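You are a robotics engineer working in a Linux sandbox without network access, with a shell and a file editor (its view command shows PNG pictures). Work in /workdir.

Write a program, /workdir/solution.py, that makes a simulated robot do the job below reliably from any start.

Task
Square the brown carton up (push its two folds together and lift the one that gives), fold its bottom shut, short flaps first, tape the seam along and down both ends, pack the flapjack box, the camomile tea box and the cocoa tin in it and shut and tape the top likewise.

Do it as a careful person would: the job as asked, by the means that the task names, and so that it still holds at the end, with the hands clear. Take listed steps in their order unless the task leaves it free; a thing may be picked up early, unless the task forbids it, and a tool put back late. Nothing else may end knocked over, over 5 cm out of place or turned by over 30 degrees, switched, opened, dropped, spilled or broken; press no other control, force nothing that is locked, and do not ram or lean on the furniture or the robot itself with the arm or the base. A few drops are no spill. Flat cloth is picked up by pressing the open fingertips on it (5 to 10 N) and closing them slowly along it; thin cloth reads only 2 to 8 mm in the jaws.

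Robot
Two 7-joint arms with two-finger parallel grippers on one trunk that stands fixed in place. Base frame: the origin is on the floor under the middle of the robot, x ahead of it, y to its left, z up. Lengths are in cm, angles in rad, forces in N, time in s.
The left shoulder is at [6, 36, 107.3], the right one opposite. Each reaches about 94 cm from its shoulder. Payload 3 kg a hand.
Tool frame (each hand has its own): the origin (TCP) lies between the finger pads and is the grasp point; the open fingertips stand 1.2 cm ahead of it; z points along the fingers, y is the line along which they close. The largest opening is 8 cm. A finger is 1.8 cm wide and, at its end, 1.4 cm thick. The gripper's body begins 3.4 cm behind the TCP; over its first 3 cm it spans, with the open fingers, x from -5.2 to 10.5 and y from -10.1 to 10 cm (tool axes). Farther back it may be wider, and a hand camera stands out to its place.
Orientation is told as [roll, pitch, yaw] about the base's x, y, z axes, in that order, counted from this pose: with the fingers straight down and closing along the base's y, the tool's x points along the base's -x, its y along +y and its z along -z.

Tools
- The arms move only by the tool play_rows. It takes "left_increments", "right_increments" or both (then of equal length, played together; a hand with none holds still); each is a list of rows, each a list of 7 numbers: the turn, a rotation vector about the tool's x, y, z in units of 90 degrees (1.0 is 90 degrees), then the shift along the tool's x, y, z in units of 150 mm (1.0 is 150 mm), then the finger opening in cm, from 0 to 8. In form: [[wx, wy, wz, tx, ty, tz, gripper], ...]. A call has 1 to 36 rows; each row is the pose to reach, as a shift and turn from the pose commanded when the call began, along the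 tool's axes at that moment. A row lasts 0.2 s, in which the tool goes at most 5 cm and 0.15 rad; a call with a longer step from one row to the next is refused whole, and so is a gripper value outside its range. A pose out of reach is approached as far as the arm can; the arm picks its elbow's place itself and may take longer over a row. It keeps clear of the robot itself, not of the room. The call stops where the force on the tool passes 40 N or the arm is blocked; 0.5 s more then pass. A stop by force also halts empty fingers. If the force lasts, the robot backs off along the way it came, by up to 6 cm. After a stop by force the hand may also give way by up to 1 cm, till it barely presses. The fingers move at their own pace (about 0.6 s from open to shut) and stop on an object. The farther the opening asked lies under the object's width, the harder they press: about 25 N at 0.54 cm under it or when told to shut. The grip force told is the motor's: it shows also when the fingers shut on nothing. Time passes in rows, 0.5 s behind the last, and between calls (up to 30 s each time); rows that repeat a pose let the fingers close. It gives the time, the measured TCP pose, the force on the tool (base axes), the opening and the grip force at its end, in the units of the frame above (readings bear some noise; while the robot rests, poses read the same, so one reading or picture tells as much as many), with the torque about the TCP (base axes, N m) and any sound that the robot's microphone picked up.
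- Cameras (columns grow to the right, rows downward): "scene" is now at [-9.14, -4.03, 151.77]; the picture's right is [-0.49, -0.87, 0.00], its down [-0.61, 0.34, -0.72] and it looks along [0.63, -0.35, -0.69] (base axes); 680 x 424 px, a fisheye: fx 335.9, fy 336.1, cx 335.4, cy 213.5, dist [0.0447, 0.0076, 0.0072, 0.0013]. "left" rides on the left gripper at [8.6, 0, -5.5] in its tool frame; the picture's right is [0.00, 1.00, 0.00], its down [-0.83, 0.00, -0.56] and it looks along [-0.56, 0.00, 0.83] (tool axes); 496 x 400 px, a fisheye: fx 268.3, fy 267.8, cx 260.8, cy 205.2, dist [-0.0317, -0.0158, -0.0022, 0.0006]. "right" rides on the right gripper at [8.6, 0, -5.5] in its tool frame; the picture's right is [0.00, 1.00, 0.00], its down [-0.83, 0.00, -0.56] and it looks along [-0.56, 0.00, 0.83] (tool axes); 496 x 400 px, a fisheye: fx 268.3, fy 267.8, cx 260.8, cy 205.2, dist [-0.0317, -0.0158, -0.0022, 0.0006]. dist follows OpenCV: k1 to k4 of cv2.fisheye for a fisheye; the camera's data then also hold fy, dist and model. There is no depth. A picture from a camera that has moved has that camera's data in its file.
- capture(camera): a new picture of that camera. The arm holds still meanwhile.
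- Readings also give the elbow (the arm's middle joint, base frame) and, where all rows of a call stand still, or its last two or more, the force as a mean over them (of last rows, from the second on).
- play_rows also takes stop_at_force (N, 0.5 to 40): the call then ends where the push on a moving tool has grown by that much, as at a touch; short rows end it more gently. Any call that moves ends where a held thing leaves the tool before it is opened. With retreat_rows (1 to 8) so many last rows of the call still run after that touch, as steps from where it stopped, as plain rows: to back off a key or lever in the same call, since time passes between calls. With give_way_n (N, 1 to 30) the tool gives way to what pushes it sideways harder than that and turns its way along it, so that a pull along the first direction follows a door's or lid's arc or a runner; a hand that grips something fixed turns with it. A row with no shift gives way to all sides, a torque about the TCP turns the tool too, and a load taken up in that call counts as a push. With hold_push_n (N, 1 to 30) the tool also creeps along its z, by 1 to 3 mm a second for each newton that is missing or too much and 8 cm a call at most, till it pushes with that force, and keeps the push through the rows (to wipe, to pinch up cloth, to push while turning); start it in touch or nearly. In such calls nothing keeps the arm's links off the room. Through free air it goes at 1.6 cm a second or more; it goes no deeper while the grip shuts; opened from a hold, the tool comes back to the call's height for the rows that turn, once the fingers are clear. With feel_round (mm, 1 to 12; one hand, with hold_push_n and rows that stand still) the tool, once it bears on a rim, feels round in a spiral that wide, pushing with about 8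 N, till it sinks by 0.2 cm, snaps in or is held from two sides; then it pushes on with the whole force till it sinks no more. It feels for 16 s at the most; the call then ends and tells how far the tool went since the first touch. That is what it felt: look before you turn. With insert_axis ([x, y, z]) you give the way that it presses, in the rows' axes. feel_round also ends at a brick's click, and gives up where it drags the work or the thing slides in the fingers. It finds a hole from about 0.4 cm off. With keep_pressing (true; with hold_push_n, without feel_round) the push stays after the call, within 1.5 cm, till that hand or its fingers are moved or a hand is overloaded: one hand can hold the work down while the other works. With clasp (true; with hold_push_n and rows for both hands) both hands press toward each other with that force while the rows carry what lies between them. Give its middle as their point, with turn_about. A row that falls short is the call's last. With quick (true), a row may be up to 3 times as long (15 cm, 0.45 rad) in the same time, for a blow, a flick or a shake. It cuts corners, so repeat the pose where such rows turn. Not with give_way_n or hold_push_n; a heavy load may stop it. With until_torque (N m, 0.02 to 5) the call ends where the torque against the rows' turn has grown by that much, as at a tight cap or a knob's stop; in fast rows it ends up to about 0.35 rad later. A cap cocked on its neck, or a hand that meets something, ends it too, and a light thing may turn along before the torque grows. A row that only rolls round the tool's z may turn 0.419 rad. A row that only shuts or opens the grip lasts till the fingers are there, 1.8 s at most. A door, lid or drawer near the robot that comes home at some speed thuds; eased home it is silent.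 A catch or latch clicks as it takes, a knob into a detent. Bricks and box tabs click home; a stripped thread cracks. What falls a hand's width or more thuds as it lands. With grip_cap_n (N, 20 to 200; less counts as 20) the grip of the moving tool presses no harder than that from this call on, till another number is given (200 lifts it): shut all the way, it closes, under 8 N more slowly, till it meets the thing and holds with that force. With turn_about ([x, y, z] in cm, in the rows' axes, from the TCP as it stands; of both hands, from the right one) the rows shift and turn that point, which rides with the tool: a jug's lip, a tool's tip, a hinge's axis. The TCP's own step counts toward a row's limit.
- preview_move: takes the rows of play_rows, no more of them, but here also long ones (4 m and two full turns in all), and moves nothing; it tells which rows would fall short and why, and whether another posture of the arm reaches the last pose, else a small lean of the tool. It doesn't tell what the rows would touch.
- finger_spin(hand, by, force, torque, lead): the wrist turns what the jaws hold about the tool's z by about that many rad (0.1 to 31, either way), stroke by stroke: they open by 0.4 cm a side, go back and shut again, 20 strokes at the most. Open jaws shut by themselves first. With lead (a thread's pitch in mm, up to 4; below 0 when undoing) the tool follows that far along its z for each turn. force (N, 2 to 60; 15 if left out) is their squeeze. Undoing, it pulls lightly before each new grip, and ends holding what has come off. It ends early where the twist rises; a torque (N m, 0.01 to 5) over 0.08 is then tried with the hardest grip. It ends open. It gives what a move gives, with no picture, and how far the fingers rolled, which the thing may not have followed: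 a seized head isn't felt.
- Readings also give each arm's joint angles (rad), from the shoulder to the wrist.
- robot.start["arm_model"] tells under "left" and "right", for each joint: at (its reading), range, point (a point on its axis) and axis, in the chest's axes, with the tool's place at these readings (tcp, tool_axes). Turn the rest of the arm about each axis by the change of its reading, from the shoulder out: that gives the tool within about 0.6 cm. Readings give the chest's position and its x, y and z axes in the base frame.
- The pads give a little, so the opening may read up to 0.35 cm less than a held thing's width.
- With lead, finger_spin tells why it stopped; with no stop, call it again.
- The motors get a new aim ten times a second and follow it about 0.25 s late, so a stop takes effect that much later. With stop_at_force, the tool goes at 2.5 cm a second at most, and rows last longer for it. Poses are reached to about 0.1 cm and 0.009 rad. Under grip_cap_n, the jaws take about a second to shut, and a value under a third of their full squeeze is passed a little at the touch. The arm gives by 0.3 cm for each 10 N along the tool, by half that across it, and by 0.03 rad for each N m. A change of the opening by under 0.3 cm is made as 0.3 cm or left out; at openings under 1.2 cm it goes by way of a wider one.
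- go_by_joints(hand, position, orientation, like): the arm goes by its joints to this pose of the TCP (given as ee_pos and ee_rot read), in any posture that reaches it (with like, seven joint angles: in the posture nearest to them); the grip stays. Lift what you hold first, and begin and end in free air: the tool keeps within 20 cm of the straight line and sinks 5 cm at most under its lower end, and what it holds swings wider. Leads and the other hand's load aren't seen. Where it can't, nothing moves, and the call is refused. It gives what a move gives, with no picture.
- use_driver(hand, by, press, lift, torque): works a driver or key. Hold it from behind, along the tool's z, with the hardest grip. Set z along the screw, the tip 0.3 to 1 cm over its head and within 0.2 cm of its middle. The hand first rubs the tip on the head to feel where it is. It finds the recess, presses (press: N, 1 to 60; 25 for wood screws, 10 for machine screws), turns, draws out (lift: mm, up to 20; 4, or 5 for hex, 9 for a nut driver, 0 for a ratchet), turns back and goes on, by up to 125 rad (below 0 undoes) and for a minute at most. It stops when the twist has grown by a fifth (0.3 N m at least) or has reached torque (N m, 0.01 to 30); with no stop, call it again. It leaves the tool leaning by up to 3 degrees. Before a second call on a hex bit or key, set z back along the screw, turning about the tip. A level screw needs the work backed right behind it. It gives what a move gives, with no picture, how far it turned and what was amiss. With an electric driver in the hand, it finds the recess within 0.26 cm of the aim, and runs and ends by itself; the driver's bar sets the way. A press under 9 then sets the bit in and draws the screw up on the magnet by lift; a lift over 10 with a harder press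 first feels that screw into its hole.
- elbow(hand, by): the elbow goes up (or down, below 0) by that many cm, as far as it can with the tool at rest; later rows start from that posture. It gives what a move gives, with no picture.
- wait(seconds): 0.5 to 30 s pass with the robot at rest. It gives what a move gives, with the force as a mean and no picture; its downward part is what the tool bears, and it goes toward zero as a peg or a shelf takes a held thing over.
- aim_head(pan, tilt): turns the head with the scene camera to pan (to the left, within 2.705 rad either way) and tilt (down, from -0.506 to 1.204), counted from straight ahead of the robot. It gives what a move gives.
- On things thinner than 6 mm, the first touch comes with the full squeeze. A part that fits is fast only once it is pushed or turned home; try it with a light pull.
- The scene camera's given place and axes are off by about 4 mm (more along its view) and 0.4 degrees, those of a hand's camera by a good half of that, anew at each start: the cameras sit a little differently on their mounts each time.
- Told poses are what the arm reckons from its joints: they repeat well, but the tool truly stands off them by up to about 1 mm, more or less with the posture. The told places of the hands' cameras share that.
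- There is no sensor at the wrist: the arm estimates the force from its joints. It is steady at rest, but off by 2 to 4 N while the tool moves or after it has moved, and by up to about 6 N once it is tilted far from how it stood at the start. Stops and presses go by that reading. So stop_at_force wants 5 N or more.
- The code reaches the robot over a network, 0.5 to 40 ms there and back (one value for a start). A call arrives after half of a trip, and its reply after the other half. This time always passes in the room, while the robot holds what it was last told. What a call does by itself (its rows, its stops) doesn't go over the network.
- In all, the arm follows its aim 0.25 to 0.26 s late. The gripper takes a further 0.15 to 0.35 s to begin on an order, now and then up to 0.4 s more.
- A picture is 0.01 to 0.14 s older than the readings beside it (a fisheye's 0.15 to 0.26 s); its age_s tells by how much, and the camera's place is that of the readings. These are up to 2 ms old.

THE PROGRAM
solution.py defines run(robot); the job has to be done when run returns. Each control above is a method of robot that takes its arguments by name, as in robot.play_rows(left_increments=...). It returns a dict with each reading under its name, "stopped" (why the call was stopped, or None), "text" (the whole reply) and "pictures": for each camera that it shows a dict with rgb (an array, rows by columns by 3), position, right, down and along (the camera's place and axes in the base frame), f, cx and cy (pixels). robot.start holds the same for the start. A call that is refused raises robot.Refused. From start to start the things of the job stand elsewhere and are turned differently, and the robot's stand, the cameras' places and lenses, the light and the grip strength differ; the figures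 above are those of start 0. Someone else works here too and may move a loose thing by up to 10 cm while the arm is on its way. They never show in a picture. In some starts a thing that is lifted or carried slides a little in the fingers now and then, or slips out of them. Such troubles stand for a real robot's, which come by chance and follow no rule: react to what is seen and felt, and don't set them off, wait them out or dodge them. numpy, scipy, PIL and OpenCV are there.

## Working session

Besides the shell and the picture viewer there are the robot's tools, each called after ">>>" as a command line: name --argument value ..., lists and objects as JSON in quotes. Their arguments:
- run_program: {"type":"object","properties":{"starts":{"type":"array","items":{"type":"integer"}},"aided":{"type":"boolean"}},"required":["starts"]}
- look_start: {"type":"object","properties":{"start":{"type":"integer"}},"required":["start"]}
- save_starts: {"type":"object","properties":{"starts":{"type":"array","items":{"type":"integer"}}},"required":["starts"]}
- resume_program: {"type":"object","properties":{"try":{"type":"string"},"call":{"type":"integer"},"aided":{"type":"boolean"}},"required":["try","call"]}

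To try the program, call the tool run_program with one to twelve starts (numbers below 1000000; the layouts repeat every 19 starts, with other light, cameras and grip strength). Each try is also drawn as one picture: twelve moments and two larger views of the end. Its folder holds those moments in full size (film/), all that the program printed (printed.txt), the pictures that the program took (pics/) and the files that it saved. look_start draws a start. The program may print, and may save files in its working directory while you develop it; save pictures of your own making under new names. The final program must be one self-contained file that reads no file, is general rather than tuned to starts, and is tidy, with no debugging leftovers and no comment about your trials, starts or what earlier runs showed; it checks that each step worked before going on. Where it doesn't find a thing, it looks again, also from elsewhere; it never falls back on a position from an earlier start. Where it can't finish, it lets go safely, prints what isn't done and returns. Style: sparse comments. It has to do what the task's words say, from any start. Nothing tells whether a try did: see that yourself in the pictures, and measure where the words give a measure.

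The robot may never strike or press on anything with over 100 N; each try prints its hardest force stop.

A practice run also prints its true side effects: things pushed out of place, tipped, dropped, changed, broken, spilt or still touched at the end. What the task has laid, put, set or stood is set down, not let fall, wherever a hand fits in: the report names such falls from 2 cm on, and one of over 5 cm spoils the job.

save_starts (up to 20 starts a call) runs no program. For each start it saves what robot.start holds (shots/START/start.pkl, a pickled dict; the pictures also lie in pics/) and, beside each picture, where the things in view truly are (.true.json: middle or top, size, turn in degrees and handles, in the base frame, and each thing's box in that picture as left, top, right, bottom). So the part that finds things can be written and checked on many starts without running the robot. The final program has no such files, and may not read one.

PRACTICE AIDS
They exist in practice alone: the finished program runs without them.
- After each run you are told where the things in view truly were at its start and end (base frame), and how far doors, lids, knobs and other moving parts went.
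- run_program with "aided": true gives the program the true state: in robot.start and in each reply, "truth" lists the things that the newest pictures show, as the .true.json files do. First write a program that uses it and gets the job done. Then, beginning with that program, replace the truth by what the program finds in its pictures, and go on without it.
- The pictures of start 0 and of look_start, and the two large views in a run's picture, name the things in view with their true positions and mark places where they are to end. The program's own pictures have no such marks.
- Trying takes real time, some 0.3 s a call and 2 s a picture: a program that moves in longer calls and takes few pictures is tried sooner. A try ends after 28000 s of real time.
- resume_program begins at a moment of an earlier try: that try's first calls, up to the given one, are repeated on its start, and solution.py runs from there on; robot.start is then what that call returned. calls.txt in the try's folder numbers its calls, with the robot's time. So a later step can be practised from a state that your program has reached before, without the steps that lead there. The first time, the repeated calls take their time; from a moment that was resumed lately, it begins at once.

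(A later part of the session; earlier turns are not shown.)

```bash
cd /workdir; cat src/a_base.py src/b_things.py; ls runs/099_start112 runs/099_start112/film
```

```text
"""Square up a flat carton, seal its bottom, pack three things and seal its top."""
from contextlib import suppress
from dataclasses import dataclass, field, replace

import cv2
import numpy as np
from scipy.spatial.transform import Rotation

# Lengths are in cm and angles in degrees.
X, Y, Z = np.eye(3)
HANDS = ('left', 'right')
OTHER = {'left': 'right', 'right': 'left'}
TABLE = 74.0
STRAIGHT_DOWN = np.diag([-1.0, 1.0, -1.0])
SHOULDER = {'left': np.array([6, 36, 107.3]), 'right': np.array([6, -36, 107.3])}
MIDDLE_YAW = {'left': -55, 'right': 45}


class Trouble(Exception):
    """A step did not go as planned."""


def require(condition, complaint):
    if not condition:
        raise Trouble(complaint)


def V(*values):
    return np.array(values, float)


def unit(v):
    return v / np.linalg.norm(v)


def cs(angle):
    return np.cos(np.radians(angle)), np.sin(np.radians(angle))


def toward(angle):
    return V(*cs(angle), 0)


def heading(v):
    return np.degrees(np.arctan2(v[1], v[0]))


def wrap(angle, middle=0, period=360):
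    return (angle - middle + period / 2) % period + middle - period / 2


def at_height(p, z):
    return V(p[0], p[1], z)


def apart(p, q):
    return np.hypot(p[0] - q[0], p[1] - q[1])


def rot(axis, angle):
    return Rotation.from_rotvec(unit(axis) * np.radians(angle)).as_matrix()


def turn_between(Ra, Rb):
    return Rotation.from_matrix(Ra.T @ Rb).as_rotvec()


def blend(Ra, Rb, share):
    return Ra @ Rotation.from_rotvec(turn_between(Ra, Rb) * share).as_matrix()


def frame(z, x):
    z = unit(z)
    x = unit(x - z * (x @ z))
    return np.column_stack([x, np.cross(z, x), z])


def down(yaw, pitch=0):
    """Fingers down; yaw 0 has the camera toward the robot, and pitch raises the camera."""
    return rot(Z, yaw) @ STRAIGHT_DOWN @ rot(Y, pitch)


def leaning(side, tilt, camera_below=True):
    """Fingers down, with the wrist leaning toward a side."""
    return down(heading(side) + 180, -tilt) if camera_below else down(heading(side), tilt)


def yaw_of(R):
    q = Rotation.from_matrix(R @ STRAIGHT_DOWN).as_quat()
    return 2 * np.degrees(np.arctan2(q[2], q[3]))


@dataclass
class Pose:
    p: np.ndarray
    R: np.ndarray
    gap: float = None

    def __add__(self, shift):
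        return Pose(self.p + shift, self.R, self.gap)

    def __sub__(self, shift):
        return self + -shift

    def at(self, z):
        return Pose(at_height(self.p, z), self.R, self.gap)

    def opened(self, gap):
        return Pose(self.p, self.R, gap)


def tip_at(point, R, edge=0.0, gap=0.0):
    """The pose that puts the fingertips, or their edge at tool x = edge, on a point."""
    return Pose(point - R @ V(edge, 0, 1.2), R, gap)


def wrist_at(hand, pose):
    behind = pose.p - 21 * pose.R[:, 2]
    return behind + frame(pose.R[:, 2], SHOULDER[hand] - behind)[:, 0] * 8.8


def spare_reach(hand, pose):
    return 71 - np.linalg.norm(wrist_at(hand, pose) - SHOULDER[hand])


def within_reach(hand, pose):
    return pose + unit(at_height(SHOULDER[hand] - pose.p, 0)) * max(0, 4 - spare_reach(hand, pose))


class Arms:
    """Turns poses in the base frame into rows, and keeps track of what each hand was told."""

    def __init__(self, robot):
        self.robot, self.reply, self.settled = robot, robot.start, None
        self.aim = {h: self.measured(h).opened(8.0) for h in HANDS}
        self.held = dict.fromkeys(HANDS, 0.0)

    def measured(self, hand):
        R = Rotation.from_euler('xyz', self.reply[hand + '_ee_rot']).as_matrix()
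        return Pose(V(*self.reply[hand + '_ee_pos']), R @ STRAIGHT_DOWN)

    def force(self, hand):
        return V(*self.reply[hand + '_contact_force'])

    def width(self, hand):
        return self.reply[hand + '_width']

    def joints(self, hand):
        return V(*self.reply[hand + '_joint angles'])

    def heard(self, sound):
        return any(sound in line for line in self.reply['text'].split('\n') if 'heard' in line)

    def sync(self, *hands):
        for h in hands:
            self.aim[h] = self.measured(h).opened(self.aim[h].gap)

    def row(self, hand, pose):
        aim = self.aim[hand]
        turn = turn_between(aim.R, pose.R) / (np.pi / 2)
        return [float(v) for v in (*turn, *(aim.R.T @ (pose.p - aim.p) / 15), pose.gap)]

    def path(self, hand, ways, step, turn):
        last, poses = self.aim[hand], []
        for way in ways:
            gap = last.gap if way.gap is None else way.gap
            count = int(np.ceil(max(0.1, np.linalg.norm(way.p - last.p) / step,
                                    np.linalg.norm(turn_between(last.R, way.R)) / turn)))
            poses += [Pose(last.p + (way.p - last.p) * k / count, blend(last.R, way.R, k / count), gap)
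                      for k in range(1, count + 1)]
            last = poses[-1]
        return poses

    def play(self, ways, step=4.0, turn=0.14, **options):
        paths = {h: self.path(h, w, step, turn) for h, w in ways.items()}
        count = max(map(len, paths.values()), default=0)
        paths = {h: p + p[-1:] * (count - len(p)) for h, p in paths.items()}
        for first in range(0, count, 36):
            part = {h: p[first:first + 36] for h, p in paths.items()}
            self.reply = self.robot.play_rows(
                **{h + '_increments': [self.row(h, pose) for pose in p] for h, p in part.items()}, **options)
            self.aim.update({h: p[-1] for h, p in part.items()})
            stopped, meant = self.reply['stopped'], dict(self.aim)
            if stopped:
                self.sync(*HANDS)
            self.check_holds()
            # Shut, empty fingers that brush a flap can be taken for a hold.
            if any(map(self.lost, HANDS)):
                done = first + int(stopped.split()[3]) - 1
                rest = {h: paths[h][done:] if h in paths else [meant[h]] for h in HANDS}
                return self.play(rest, step, turn, **options)
            if stopped:
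                require('as much as was asked' in stopped, stopped)
                return True
            for h in part:
                if h + ' hand out of reach' in self.reply['text']:
                    self.sync(h)
                    goal, got = part[h][-1], self.aim[h]
                    require(np.linalg.norm(goal.p - got.p) < 1.5 and
                            np.linalg.norm(turn_between(goal.R, got.R)) < 0.15, f'the {h} hand fell short')
        return False

    def lost(self, hand):
        return f'({hand} hand): the held thing left' in (self.reply['stopped'] or '')

    def check_holds(self):
        for h in HANDS:
            if self.held[h] and (self.lost(h) or self.width(h) < self.held[h] * 0.4):
                self.held[h] = 0.0
                self.sync(h)
                raise Trouble(f'a thing slipped out of the {h} hand')

    def move(self, hand, *ways, **options):
        return self.play({hand: ways}, **options)

    def both(self, left, right, **options):
        return self.play({'left': left, 'right': right}, **options)

    def touch(self, hand, pose, force=5, step=0.2):
        """Goes on till it feels something. A stop relaxes the other hand too, so that one presses again."""
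        other = self.aim[OTHER[hand]]
        touched = self.move(hand, pose, step=step, stop_at_force=force)
        if np.linalg.norm(other.p - self.aim[OTHER[hand]].p) > 0.2:
            self.move(OTHER[hand], other, step=0.3)
        return touched

    def approach(self, hand, pose):
        """The last stretch toward a loose thing, which may not be where it was."""
        require(not self.touch(hand, pose, 8, 0.3), f'something is in the way of the {hand} hand')

    def unwound(self, hand, ways):
        """Adds poses so that the wrist turns the way round that its joint allows."""
        last, poses = self.aim[hand], []
        for way in ways:
            a, b = (wrap(yaw_of(R), MIDDLE_YAW[hand]) for R in (last.R, way.R))
            for share in (1 / 3, 2 / 3) if abs(a - b) > 90 else ():
                tilt = blend(rot(Z, -a) @ last.R, rot(Z, -b) @ way.R, share)
                pose = Pose(last.p + (way.p - last.p) * share, rot(Z, a + (b - a) * share) @ tilt, way.gap)
                poses.append(within_reach(hand, pose))
            poses.append(way)
            last = way
        return poses

    def travel(self, step=4.0, **ways):
        """Goes through free air."""
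        self.play({h: self.unwound(h, w) for h, w in ways.items()}, step=step)
        self.sync(*ways)

    def repose(self, hand, pose, joints):
        """Goes by the joints to a pose, in the posture nearest to the given one."""
        R = pose.R @ STRAIGHT_DOWN
        yaw = np.arctan2(R[1, 0], R[0, 0])
        R = rot(Z, -np.degrees(yaw)) @ R
        angles = np.arctan2(-R[1, 2], R[1, 1]), np.arctan2(-R[2, 0], R[0, 0]), yaw
        self.reply = self.robot.go_by_joints(hand=hand, position=pose.p.tolist(),
                                             orientation=[float(a) for a in angles], like=list(joints))
        self.sync(hand)

    def grip(self, hand, width, slack, force=200):
        self.move(hand, self.aim[hand].opened(0.0), grip_cap_n=force)
        require(abs(self.width(hand) - width) < slack, f'the {hand} hand missed its hold')
        self.held[hand] = self.width(hand)

    def release(self, hand, gap=8.0):
        self.held[hand] = 0.0
        self.move(hand, self.aim[hand].opened(min(gap, 8.0)))

    def picture(self, camera):
        if self.reply is not self.settled:
            self.reply = self.settled = self.robot.wait(seconds=0.5)
        return self.robot.capture(camera=camera)['pictures'][camera]


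TIN, FLAPJACK, TEA = 'cocoa tin', 'flapjack box', 'camomile tea box'
SIZES = {TIN: (5.4, 5.4, 5.6), FLAPJACK: (13.0, 4.6, 4.2), TEA: (11.0, 5.2, 4.8)}
TOPPLED_TIN = (5.4, 5.6, 5.4)
LYING, BOTTOM_UP, UPRIGHT = 'lying', 'bottom up', 'upright'
GUN_STANCES = ((0, 0), (180, 4), (-90, 21), (90, 7), (-90, -49))
HALF_LENGTH, HALF_WIDTH, WALL, FLAP, BOARD, TAPE = 11.0, 7.5, 11.1, 7.5, 0.35, 4.8


@dataclass
class Block:
    """A thing's middle on the table, the heading of its length, and its length, width and height."""
    place: np.ndarray
    yaw: float
    size: tuple
    name: str = ''

    @property
    def round(self):
        return self.size == SIZES[TIN]

    def distance(self, points):
        """How far points are from the thing, or from the room under it."""
        local = np.abs((points - self.place) @ rot(Z, self.yaw))
        if self.round:
            outside = np.hypot(local[..., 0], local[..., 1]) - self.size[0] / 2
        else:
            outside = np.maximum(local[..., 0] - self.size[0] / 2, local[..., 1] - self.size[1] / 2)
        return np.maximum(outside, points[..., 2] - TABLE - self.size[2])


@dataclass
class Carton:
    """Lying, place is the middle of the wall underneath; standing, the middle of the footprint."""
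    stance: str
    place: np.ndarray
    yaw: float
    skew: float = 87.0
    flaps: dict = field(default_factory=dict)
    taped: bool = False

    @property
    def along(self):
        return toward(self.yaw)

    @property
    def across(self):
        return toward(self.yaw + 90)

    @property
    def rim(self):
        """The height of the upper long flaps' hinges; the short flaps' lie one board lower."""
        return TABLE + WALL + (FLAP + 0.05 if self.stance == BOTTOM_UP else 0.2)

    @property
    def shut(self):
        """Whether both long flaps lie farther down than they would stay by themselves."""
        return min(self.long_flaps) > 64

    @property
    def long_flaps(self):
        return [self.flaps.get(side, 0) for side in HANDS]

    def outward(self, side):
        return {'far': self.along, 'near': -self.along, 'left': self.across, 'right': -self.across}[side]

    def flap_point(self, side, angle, radius, proud=BOARD):
        """A point of an upper flap that is folded in by an angle, proud of its inner face."""
        half, hinge = (HALF_WIDTH, self.rim) if side in HANDS else (HALF_LENGTH, self.rim - BOARD)
        co, si = cs(angle)
        return at_height(self.place + self.outward(side) * (half - radius * si + proud * co),
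                         hinge + radius * co + proud * si)

    def blocks(self):
        height = self.rim - TABLE
        if self.shut:
            return [Block(self.place, self.yaw, (23.5, 16.5, height + 1))]
        return [Block(self.place, self.yaw, (23.5, 16.5, height + FLAP)),
                Block(self.place, self.yaw, (22.5, 30, height + 4.5))]


@dataclass
class Gun:
    """Place is under the handle just behind the roll and yaw points to the nose; tilt is about its length."""
    place: np.ndarray
    yaw: float
    tilt: int = 0
    rise: int = 0

    @property
    def on_edge(self):
        return abs(self.tilt) == 90

    def point(self, ahead, left=0.0, height=0.0):
        return self.place + toward(self.yaw) * ahead + toward(self.yaw + 90) * left * cs(self.tilt)[0] + Z * height

    def blocks(self):
        if not self.on_edge:
            return []
        return [Block(self.point(7.6), self.yaw, (10.6, 5.2, 10.9)),
                Block(self.point(16 if self.rise > 0 else 0), self.yaw, (8, 5.2, 16 if self.rise > 0 else 21))]

    def lies_at(self, other):
        return apart(self.place, other.place) < 2.5 and abs(wrap(self.yaw - other.yaw)) < 8


runs/099_start112:
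calls.txt
film
film.png
pics
printed.txt
solution.py

runs/099_start112/film:
00_0s.png
01_41s.png
02_74s.png
03_101s.png
04_147s.png
05_210s.png
06_312s.png
07_435s.png
08_601s.png
09_713s.png
10_839s.png
11_966s.png
```

```bash
cd /workdir; cat runs/099_start112/printed.txt; wc -l runs/099_start112/calls.txt; head -5 runs/099_start112/calls.txt | cut -c1-300; ls runs/099_start112/pics | grep png | tr '\n' ' '; cat dev/w.py
```

```text
Trouble: a thing slipped out of the left hand
Trouble: the left hand missed its hold
Trouble: a thing slipped out of the left hand
Trouble: the carton is not to be seen
Trouble: the carton is not to be seen
Trouble: the carton is not to be seen
Trouble: the right hand fell short
Trouble: the carton is not to be seen
Trouble: the carton is not to be seen
Not done: open its top; pack the three things; raise the top flaps; shut and tape the top; put the tape gun back
421 runs/099_start112/calls.txt
1 1.1 s aim_head
2 3.0 s play_rows
3 4.0 s wait
4 4.0 s capture
5 4.1 s capture
000_left.png 000_right.png 000_scene.png 004_left.png 005_right.png 010_left.png 023_left.png 027_left.png 042_left.png 054_left.png 057_left.png 070_left.png 073_left.png 088_right.png 096_right.png 105_right.png 113_right.png 142_left.png 143_right.png 157_left.png 158_right.png 162_left.png 163_right.png 174_left.png 175_right.png 183_left.png 184_right.png 195_left.png 196_right.png 207_left.png 208_right.png 232_right.png 238_right.png 250_right.png 257_right.png 304_left.png 305_right.png 308_left.png 309_right.png 323_left.png 324_right.png 328_left.png 331_right.png 334_left.png 337_right.png 341_left.png 346_left.png 347_right.png 350_left.png 353_right.png 357_left.png 360_right.png 363_left.png 368_left.png 369_right.png 373_left.png 376_right.png 379_left.png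 382_right.png 386_left.png 392_left.png 393_right.png 396_left.png 399_right.png 403_left.png 406_right.png 414_left.png 415_right.png 418_left.png 422_right.png 425_left.png 428_right.png 431_left.png 436_left.png 437_right.png 441_left.png 444_right.png 447_left.png 450_right.png 453_left.png 462_right.png 473_right.png import sys, glob, numpy as np
from PIL import Image
sys.path.insert(0,'/workdir/dev')
from v import tile
ims=[];L=[]
for a in sys.argv[3:]:
    if ':' in a: run,a=a.split(':')
    f=glob.glob(f'/workdir/runs/{run}*/pics/{int(a):03d}_*.png')[0]
    im=np.array(Image.open(f).convert('RGB'))
    if 'scene' not in f: im=im[::-1,::-1]
    ims.append(np.ascontiguousarray(im)); L.append(run+':'+f.split('/')[-1][:-4])
tile(ims,int(sys.argv[1]),float(sys.argv[2]),labels=L)
```

View /workdir/runs/099_start112/film.png

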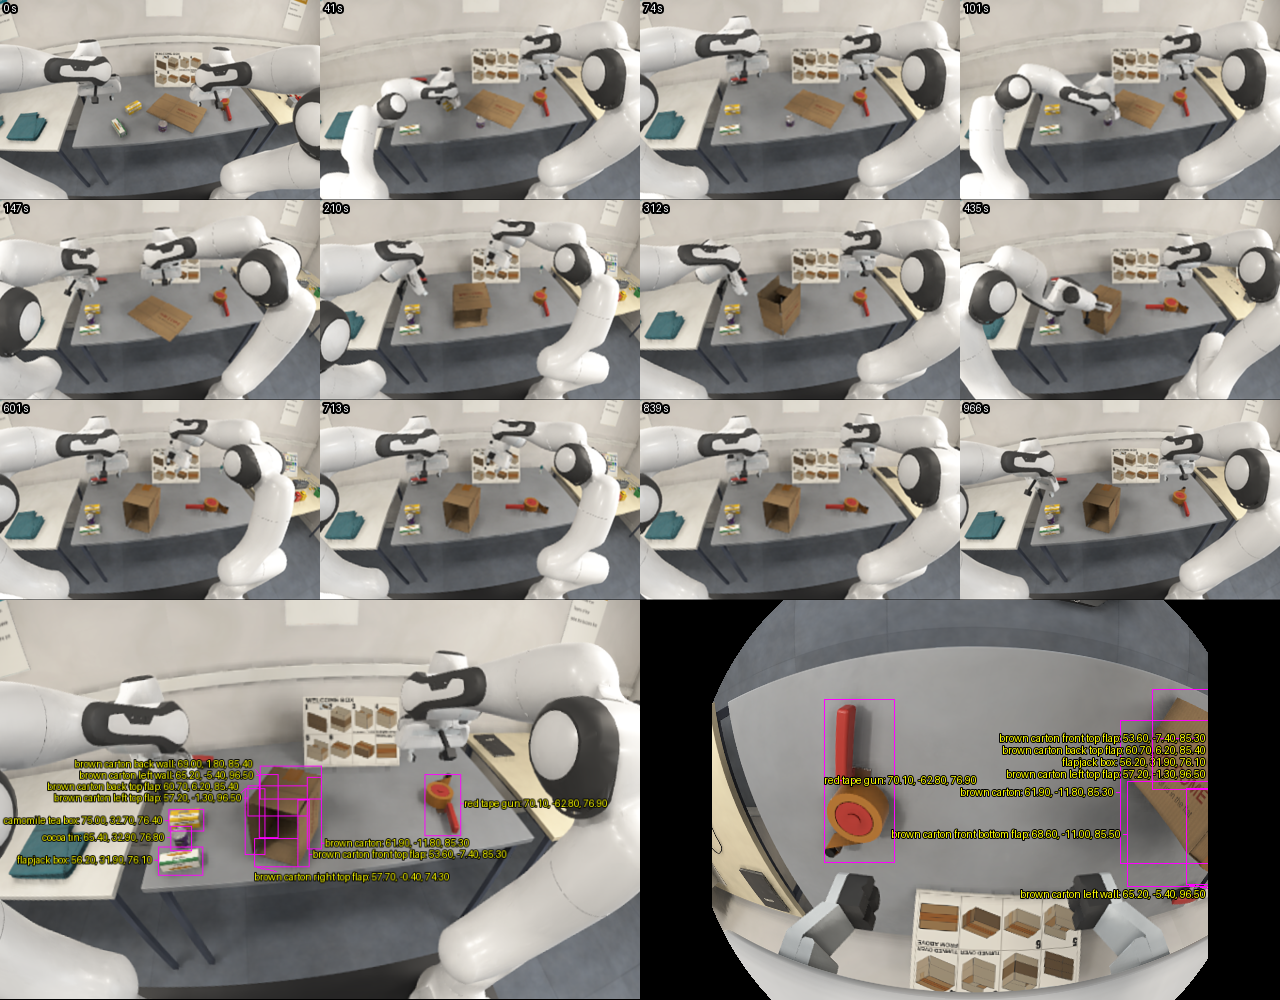

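```bash
cd /workdir; sed -n 262,300p runs/099_start112/calls.txt; python dev/w.py 3 1.0 099_start112:304 305 308 309 323 324; cat mk.py; cat src/z_dev.py
```

```text
262 556.1 s play_rows
263 557.1 s wait
264 557.1 s capture
265 557.2 s capture
266 565.1 s play_rows
267 569.4 s go_by_joints
268 572.4 s play_rows
269 574.3 s play_rows
270 582.0 s play_rows
271 582.7 s play_rows
272 583.8 s play_rows
273 585.1 s play_rows
274 586.9 s play_rows
275 590.8 s go_by_joints
276 593.3 s play_rows
277 594.3 s wait
278 594.3 s capture
279 594.4 s capture
280 600.7 s play_rows
281 601.7 s wait
282 601.7 s capture
283 611.0 s play_rows
284 612.0 s wait
285 612.0 s capture
286 620.5 s play_rows
287 621.5 s wait
288 621.6 s capture
289 630.1 s play_rows
290 631.1 s wait
291 631.1 s capture
292 639.1 s play_rows
293 640.2 s wait
294 640.2 s capture
295 646.1 s play_rows
296 646.8 s play_rows
297 649.7 s play_rows
298 650.7 s wait
299 650.7 s capture
300 650.8 s capture
import sys, argparse
p=argparse.ArgumentParser(); p.add_argument('--truth',action='store_true'); p.add_argument('--resume',nargs=2); p.add_argument('--last',type=int,default=99); p.add_argument('--tries',type=int,default=3); p.add_argument('--final',action='store_true'); p.add_argument('--extra'); p.add_argument('--trace',nargs=2,type=int,default=[0,0])
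a=p.parse_args(); R=lambda f: open('/workdir/src/'+f).read()
s=R('a_base.py')+R('b_things.py')+R('c_truth.py' if a.truth else 'c_see.py')+R('d_job.py')
if a.final: s+=R('e_run.py')
else:
    res=None
    if a.resume:
        res=[r for r in map(eval,open(f'/workdir/runs/{a.resume[0]}/stages.txt')) if r['stage']==int(a.resume[1])][0]; print('resume at call',res['call'])
    s+=f'TRACE, TRUTH, RESUME, LAST, TRIES = {a.trace}, {a.truth}, {res!r}, {a.last}, {a.tries}\n'+R('z_dev.py')
    if a.extra: s+=open(a.extra).read()
open('/workdir/solution.py','w').write(s); compile(s,'solution.py','exec')
import pickle, os, sys, time, traceback
np.set_printoptions(precision=1, suppress=True)
say = print


def print(*a):
    with open('log.txt', 'a') as f: say(*a, file=f)
    if str(a[0]).startswith(('Trouble', 'FAILED', 'DONE', 'Not done')): say(JOB.robot.n, ' '.join(map(str, a))[:90])


def facts(views):
    T = {}
    for v in views:
        v = v if isinstance(v, dict) else v.picture
        T.update({t['name'].replace('brown carton ', ''): t for t in v.get('truth', [])})
    return T


class TrueEyes:
    def table_edges(self, views):
        p = views[0] if isinstance(views[0], dict) else views[0].picture
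        def prof(P):
            d = P - p['position']; x, y, z = d @ p['right'], d @ p['down'], d @ p['along']
            r = np.hypot(x, y); t = np.arctan2(r, z); k = p['dist']
            s = t * (1 + k[0]*t**2 + k[1]*t**4 + k[2]*t**6 + k[3]*t**8) / r
            g = cv2.remap(p['rgb'], (p['f']*x*s+p['cx']).astype('f4'), (p['fy']*y*s+p['cy']).astype('f4'), 1).astype(float).mean(2)
            return np.log(np.median(g, 1))
        xs = np.arange(43, 58, .2); ys = np.arange(28, 60, .2)
        g = prof(np.stack(np.broadcast_arrays(xs[:, None], np.arange(-10, 28, .5)[None], 74.), -1)); f = xs[2:-2][np.argmax(g[4:]-g[:-4])]
        g = prof(np.stack(np.broadcast_arrays(np.arange(57, 85, .5)[None], ys[:, None], 74.), -1)); l = ys[2:-2][np.argmax((g[:-4]-g[4:]) > 0.15)+1]
        return f, l

    def flat_carton(self, views):
        c = TrueEyes.carton(self, views, None, [LYING])
        return c

    def carton(self, views, guess, stances, spread=1):
        T = facts(views)
        if TRUTH and 'brown carton' not in T: T = {**facts([JOB.arms.picture('scene')]), **T}
        c = T.get('brown carton')
        if not c: return None
        skew = next((T[k]['now'] if 'back' not in k else 180 - T[k]['now'] for k in ('left wall', 'right wall', 'back wall') if k in T), 87)
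        p = V(*c['centre'][:2], TABLE)
        if c['tilt'] < 30: return Carton(LYING, p, c['yaw'], skew)
        up = c['centre'][2] < 83
        a = toward(c['yaw']); n = toward(c['yaw'] + (-90 if up else 90))
        M = p + a * 7.5 * cs(skew)[0] + n * 7.67
        end = 'top' if up else 'bottom'
        names = dict(right='front', left='back', near='right' if up else 'left', far='left' if up else 'right')
        flaps = {k: T.get(f'{v} {end} flap', {}).get('now', 90) for k, v in names.items()}
        return Carton(UPRIGHT if up else BOTTOM_UP, M, wrap(c['yaw'] + 180 * up), skew, flaps)

    def gun(self, view):
        g = facts([view]).get('red tape gun')
        if not g: return None
        u = toward(g['yaw']); v = toward(g['yaw'] + 90); c = V(*g['centre'][:2], TABLE)
        over = (V(*g['handles'][0]) - c) @ v > 0
        return Gun(c - 4.2 * u + (1.5 if over else -1.5) * v, g['yaw'], 90 if 45 < g['tilt'] < 135 else 180 * int(over))

    def item(self, view, name, guess=None):
        t = facts([view]).get(name)
        if not t: return None
        L, W, H = SIZES[name]
        if 45 < t['tilt'] < 135: W, H = H, W
        return Block(V(*t['centre'][:2], TABLE), t['yaw'], (L, W, H), name)


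class Counting:
    def __init__(self, robot, n):
        self.r, self.n, self.Refused, self.start, self.stage = robot, n, robot.Refused, robot.start, ''
    def __getattr__(self, name):
        def call(**kw):
            self.n += 1
            out = getattr(self.r, name)(**kw)
            if name == 'capture':
                pic = out['pictures'][kw['camera']]; pic['truth'] = out.get('truth', [])
                pic['camera'], pic['call'], pic['stage'] = kw['camera'], self.n, self.stage
                pic['reply'] = {k: v for k, v in JOB.arms.reply.items() if k.startswith(('left_', 'right_'))}
                pic['guess'] = repr(JOB.carton)
                pickle.dump({**pic, 'rgb': cv2.imencode('.png', pic['rgb'])[1]}, open('%03d_%s.pkl' % (self.n, kw['camera']), 'wb'))
            elif 'out of reach' in out['text']:
                print('  SHORT', self.n, [l[:6] + l[22:] for l in out['text'].split('\n') if 'out of reach' in l])
            if name == 'play_rows' and TRACE[0] <= self.n <= TRACE[1]:
                self.n += 1; c = TrueEyes.carton(None, [self.r.capture(camera='scene')], None, None)
                print('   T', self.n, [f.name + ':%d' % f.lineno for f in traceback.extract_stack() if f.name not in ('move', 'play', 'both', 'call', 'travel')][-1], brief(c), V(*out['left_contact_force']), V(*out['right_contact_force']))
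            if name != 'capture' and out['stopped'] and 'as was asked' not in out['stopped']: print('  STOP', self.n, out['stopped'][:110])
            return out
        return call


def brief(x):
    if isinstance(x, Carton): return '%s (%.1f,%.1f) %.1f sk%.0f %s' % (x.stance, *x.place[:2], x.yaw, x.skew, ' '.join('%s%.0f' % (k[0], v) for k, v in x.flaps.items()) + ' TAPED' * x.taped)
    if isinstance(x, Gun): return '(%.1f,%.1f) %.1f %s' % (*x.place[:2], x.yaw, 'TILT %d' % x.tilt if x.tilt else '')
    if isinstance(x, Block): return '%s (%.1f,%.1f) %.0f h%.1f' % (x.name[:4], *x.place[:2], x.yaw, x.size[2])
    return str(np.round(x, 1) if isinstance(x, tuple) else x)


SCORE, _best = [0], best


def best(fits):
    out = _best(fits); SCORE[0] = out[0]
    return out


def logged(name):
    f = getattr(Eyes, name)
    def g(self, *a, **k):
        t0 = time.process_time(); out = f(self, *a, **k); extra = ''
        first = a[0] if isinstance(a[0], list) else [a[0]]
        if facts(first) and not TRUTH and hasattr(TrueEyes, name): extra = ' | true ' + brief(getattr(TrueEyes, name)(self, *a, **k))
        print(' ', JOB.robot.n, name, '%.2f' % SCORE[0], brief(out) if out is None or not isinstance(out, (int, np.integer)) else out, extra, '%.0fs' % (time.process_time() - t0) if time.process_time() - t0 > 3 else '')
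        return out
    setattr(Eyes, name, g)


def note(self, way, top, s):
    A = self.arms; m = A.measured('right'); q = m.p + m.R @ rot(Y, -GUN_PITCH) @ ROLLER - top; F = A.force('right')
    T = rot(Y, GUN_PITCH) @ m.R.T @ V(*A.reply['right_torque'])
    snd = ' '.join(l for l in A.reply['text'].split('\n') if 'heard' in l)
    print('    %.1f,%.1f,%d d%.2f,%.2f F%.0f,%.0f T%.2f w%.2f L%.0f %s' % (*way, q @ s - way[0], q[2] - way[1], F @ s, F[2], T[2], A.width('right'), A.force('left')[2], 'r' * snd.count('rip') + 'S' * snd.count('snap')))


def run(robot):
    global JOB
    for n in ('table_edges', 'flat_carton', 'carton', 'gun', 'item', 'untaped', 'packed', 'gun_sits_well'):
        if hasattr(Eyes, n): logged(n)
    move = Arms.move
    def mv(A, *a, **k):
        out = move(A, *a, **k); f = sys._getframe(1)
        if f.f_code.co_name == 'roll': note(JOB, f.f_locals['ways'][-1], f.f_back.f_locals['top'], f.f_back.f_locals['s'])
        if f.f_code.co_name == 'touch' and f.f_back.f_code.co_name == 'set_down' and out:
            print('    set down %.2f off' % (A.measured(a[0]).p[2] - f.f_back.f_locals['goal'].p[2]), k['stop_at_force'], A.force(a[0]))
        if f.f_code.co_name == 'feel':
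            print('    feel %.2f gives %.2f' % ((roller_at(A.aim['right']) - f.f_locals['top']) @ f.f_locals['axis'], (A.measured('right').p - A.aim['right'].p) @ f.f_locals['axis']))
        return out
    Arms.move = mv
    recover = Job.recover
    def rec(job, trouble, *a):
        print('  at', job.robot.n, type(trouble).__name__, [f.name + ':%d' % f.lineno for f in traceback.extract_tb(trouble.__traceback__)][:8], job.arms.force('left'), job.arms.force('right'), job.arms.width('left'), job.arms.width('right'), job.arms.aim['left'].p, job.arms.aim['right'].p)
        job.robot.capture(camera='scene'); recover(job, trouble, *a)
    Job.recover = rec
    grip = Arms.grip
    def gr(A, hand, *a, **k):
        try: grip(A, hand, *a, **k)
        finally: print('    grip', hand, A.width(hand), A.reply[hand + '_grip_force'])
    Arms.grip = gr
    JOB = job = Job(Counting(robot, RESUME['call'] if RESUME else 0))
    first = 0
    if RESUME:
        first = RESUME['stage']
        for k, v in eval(RESUME['state'], {**globals(), 'array': np.array, 'np': np, 'float32': np.float32}).items(): setattr(job, k, v)
        for h in HANDS: job.arms.aim[h].gap = job.arms.width(h) if job.arms.width(h) < 7.7 else 8.0
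    for i, (name, step) in enumerate(job.steps()):
        if i < first or i > LAST: continue
        job.robot.stage = name
        with np.printoptions(precision=3):
            state = repr({k: v for k, v in vars(job).items() if k not in ('robot', 'arms', 'eyes', 'views', 'lookouts', 'unload')})
        open('stages.txt', 'a').write(repr(dict(stage=i, call=job.robot.n, state=state)) + '\n')
        print('==', i, name, job.robot.n)
        if not job.attempt(step):
            print('FAILED', name); return
    print('DONE', job.robot.n)
```

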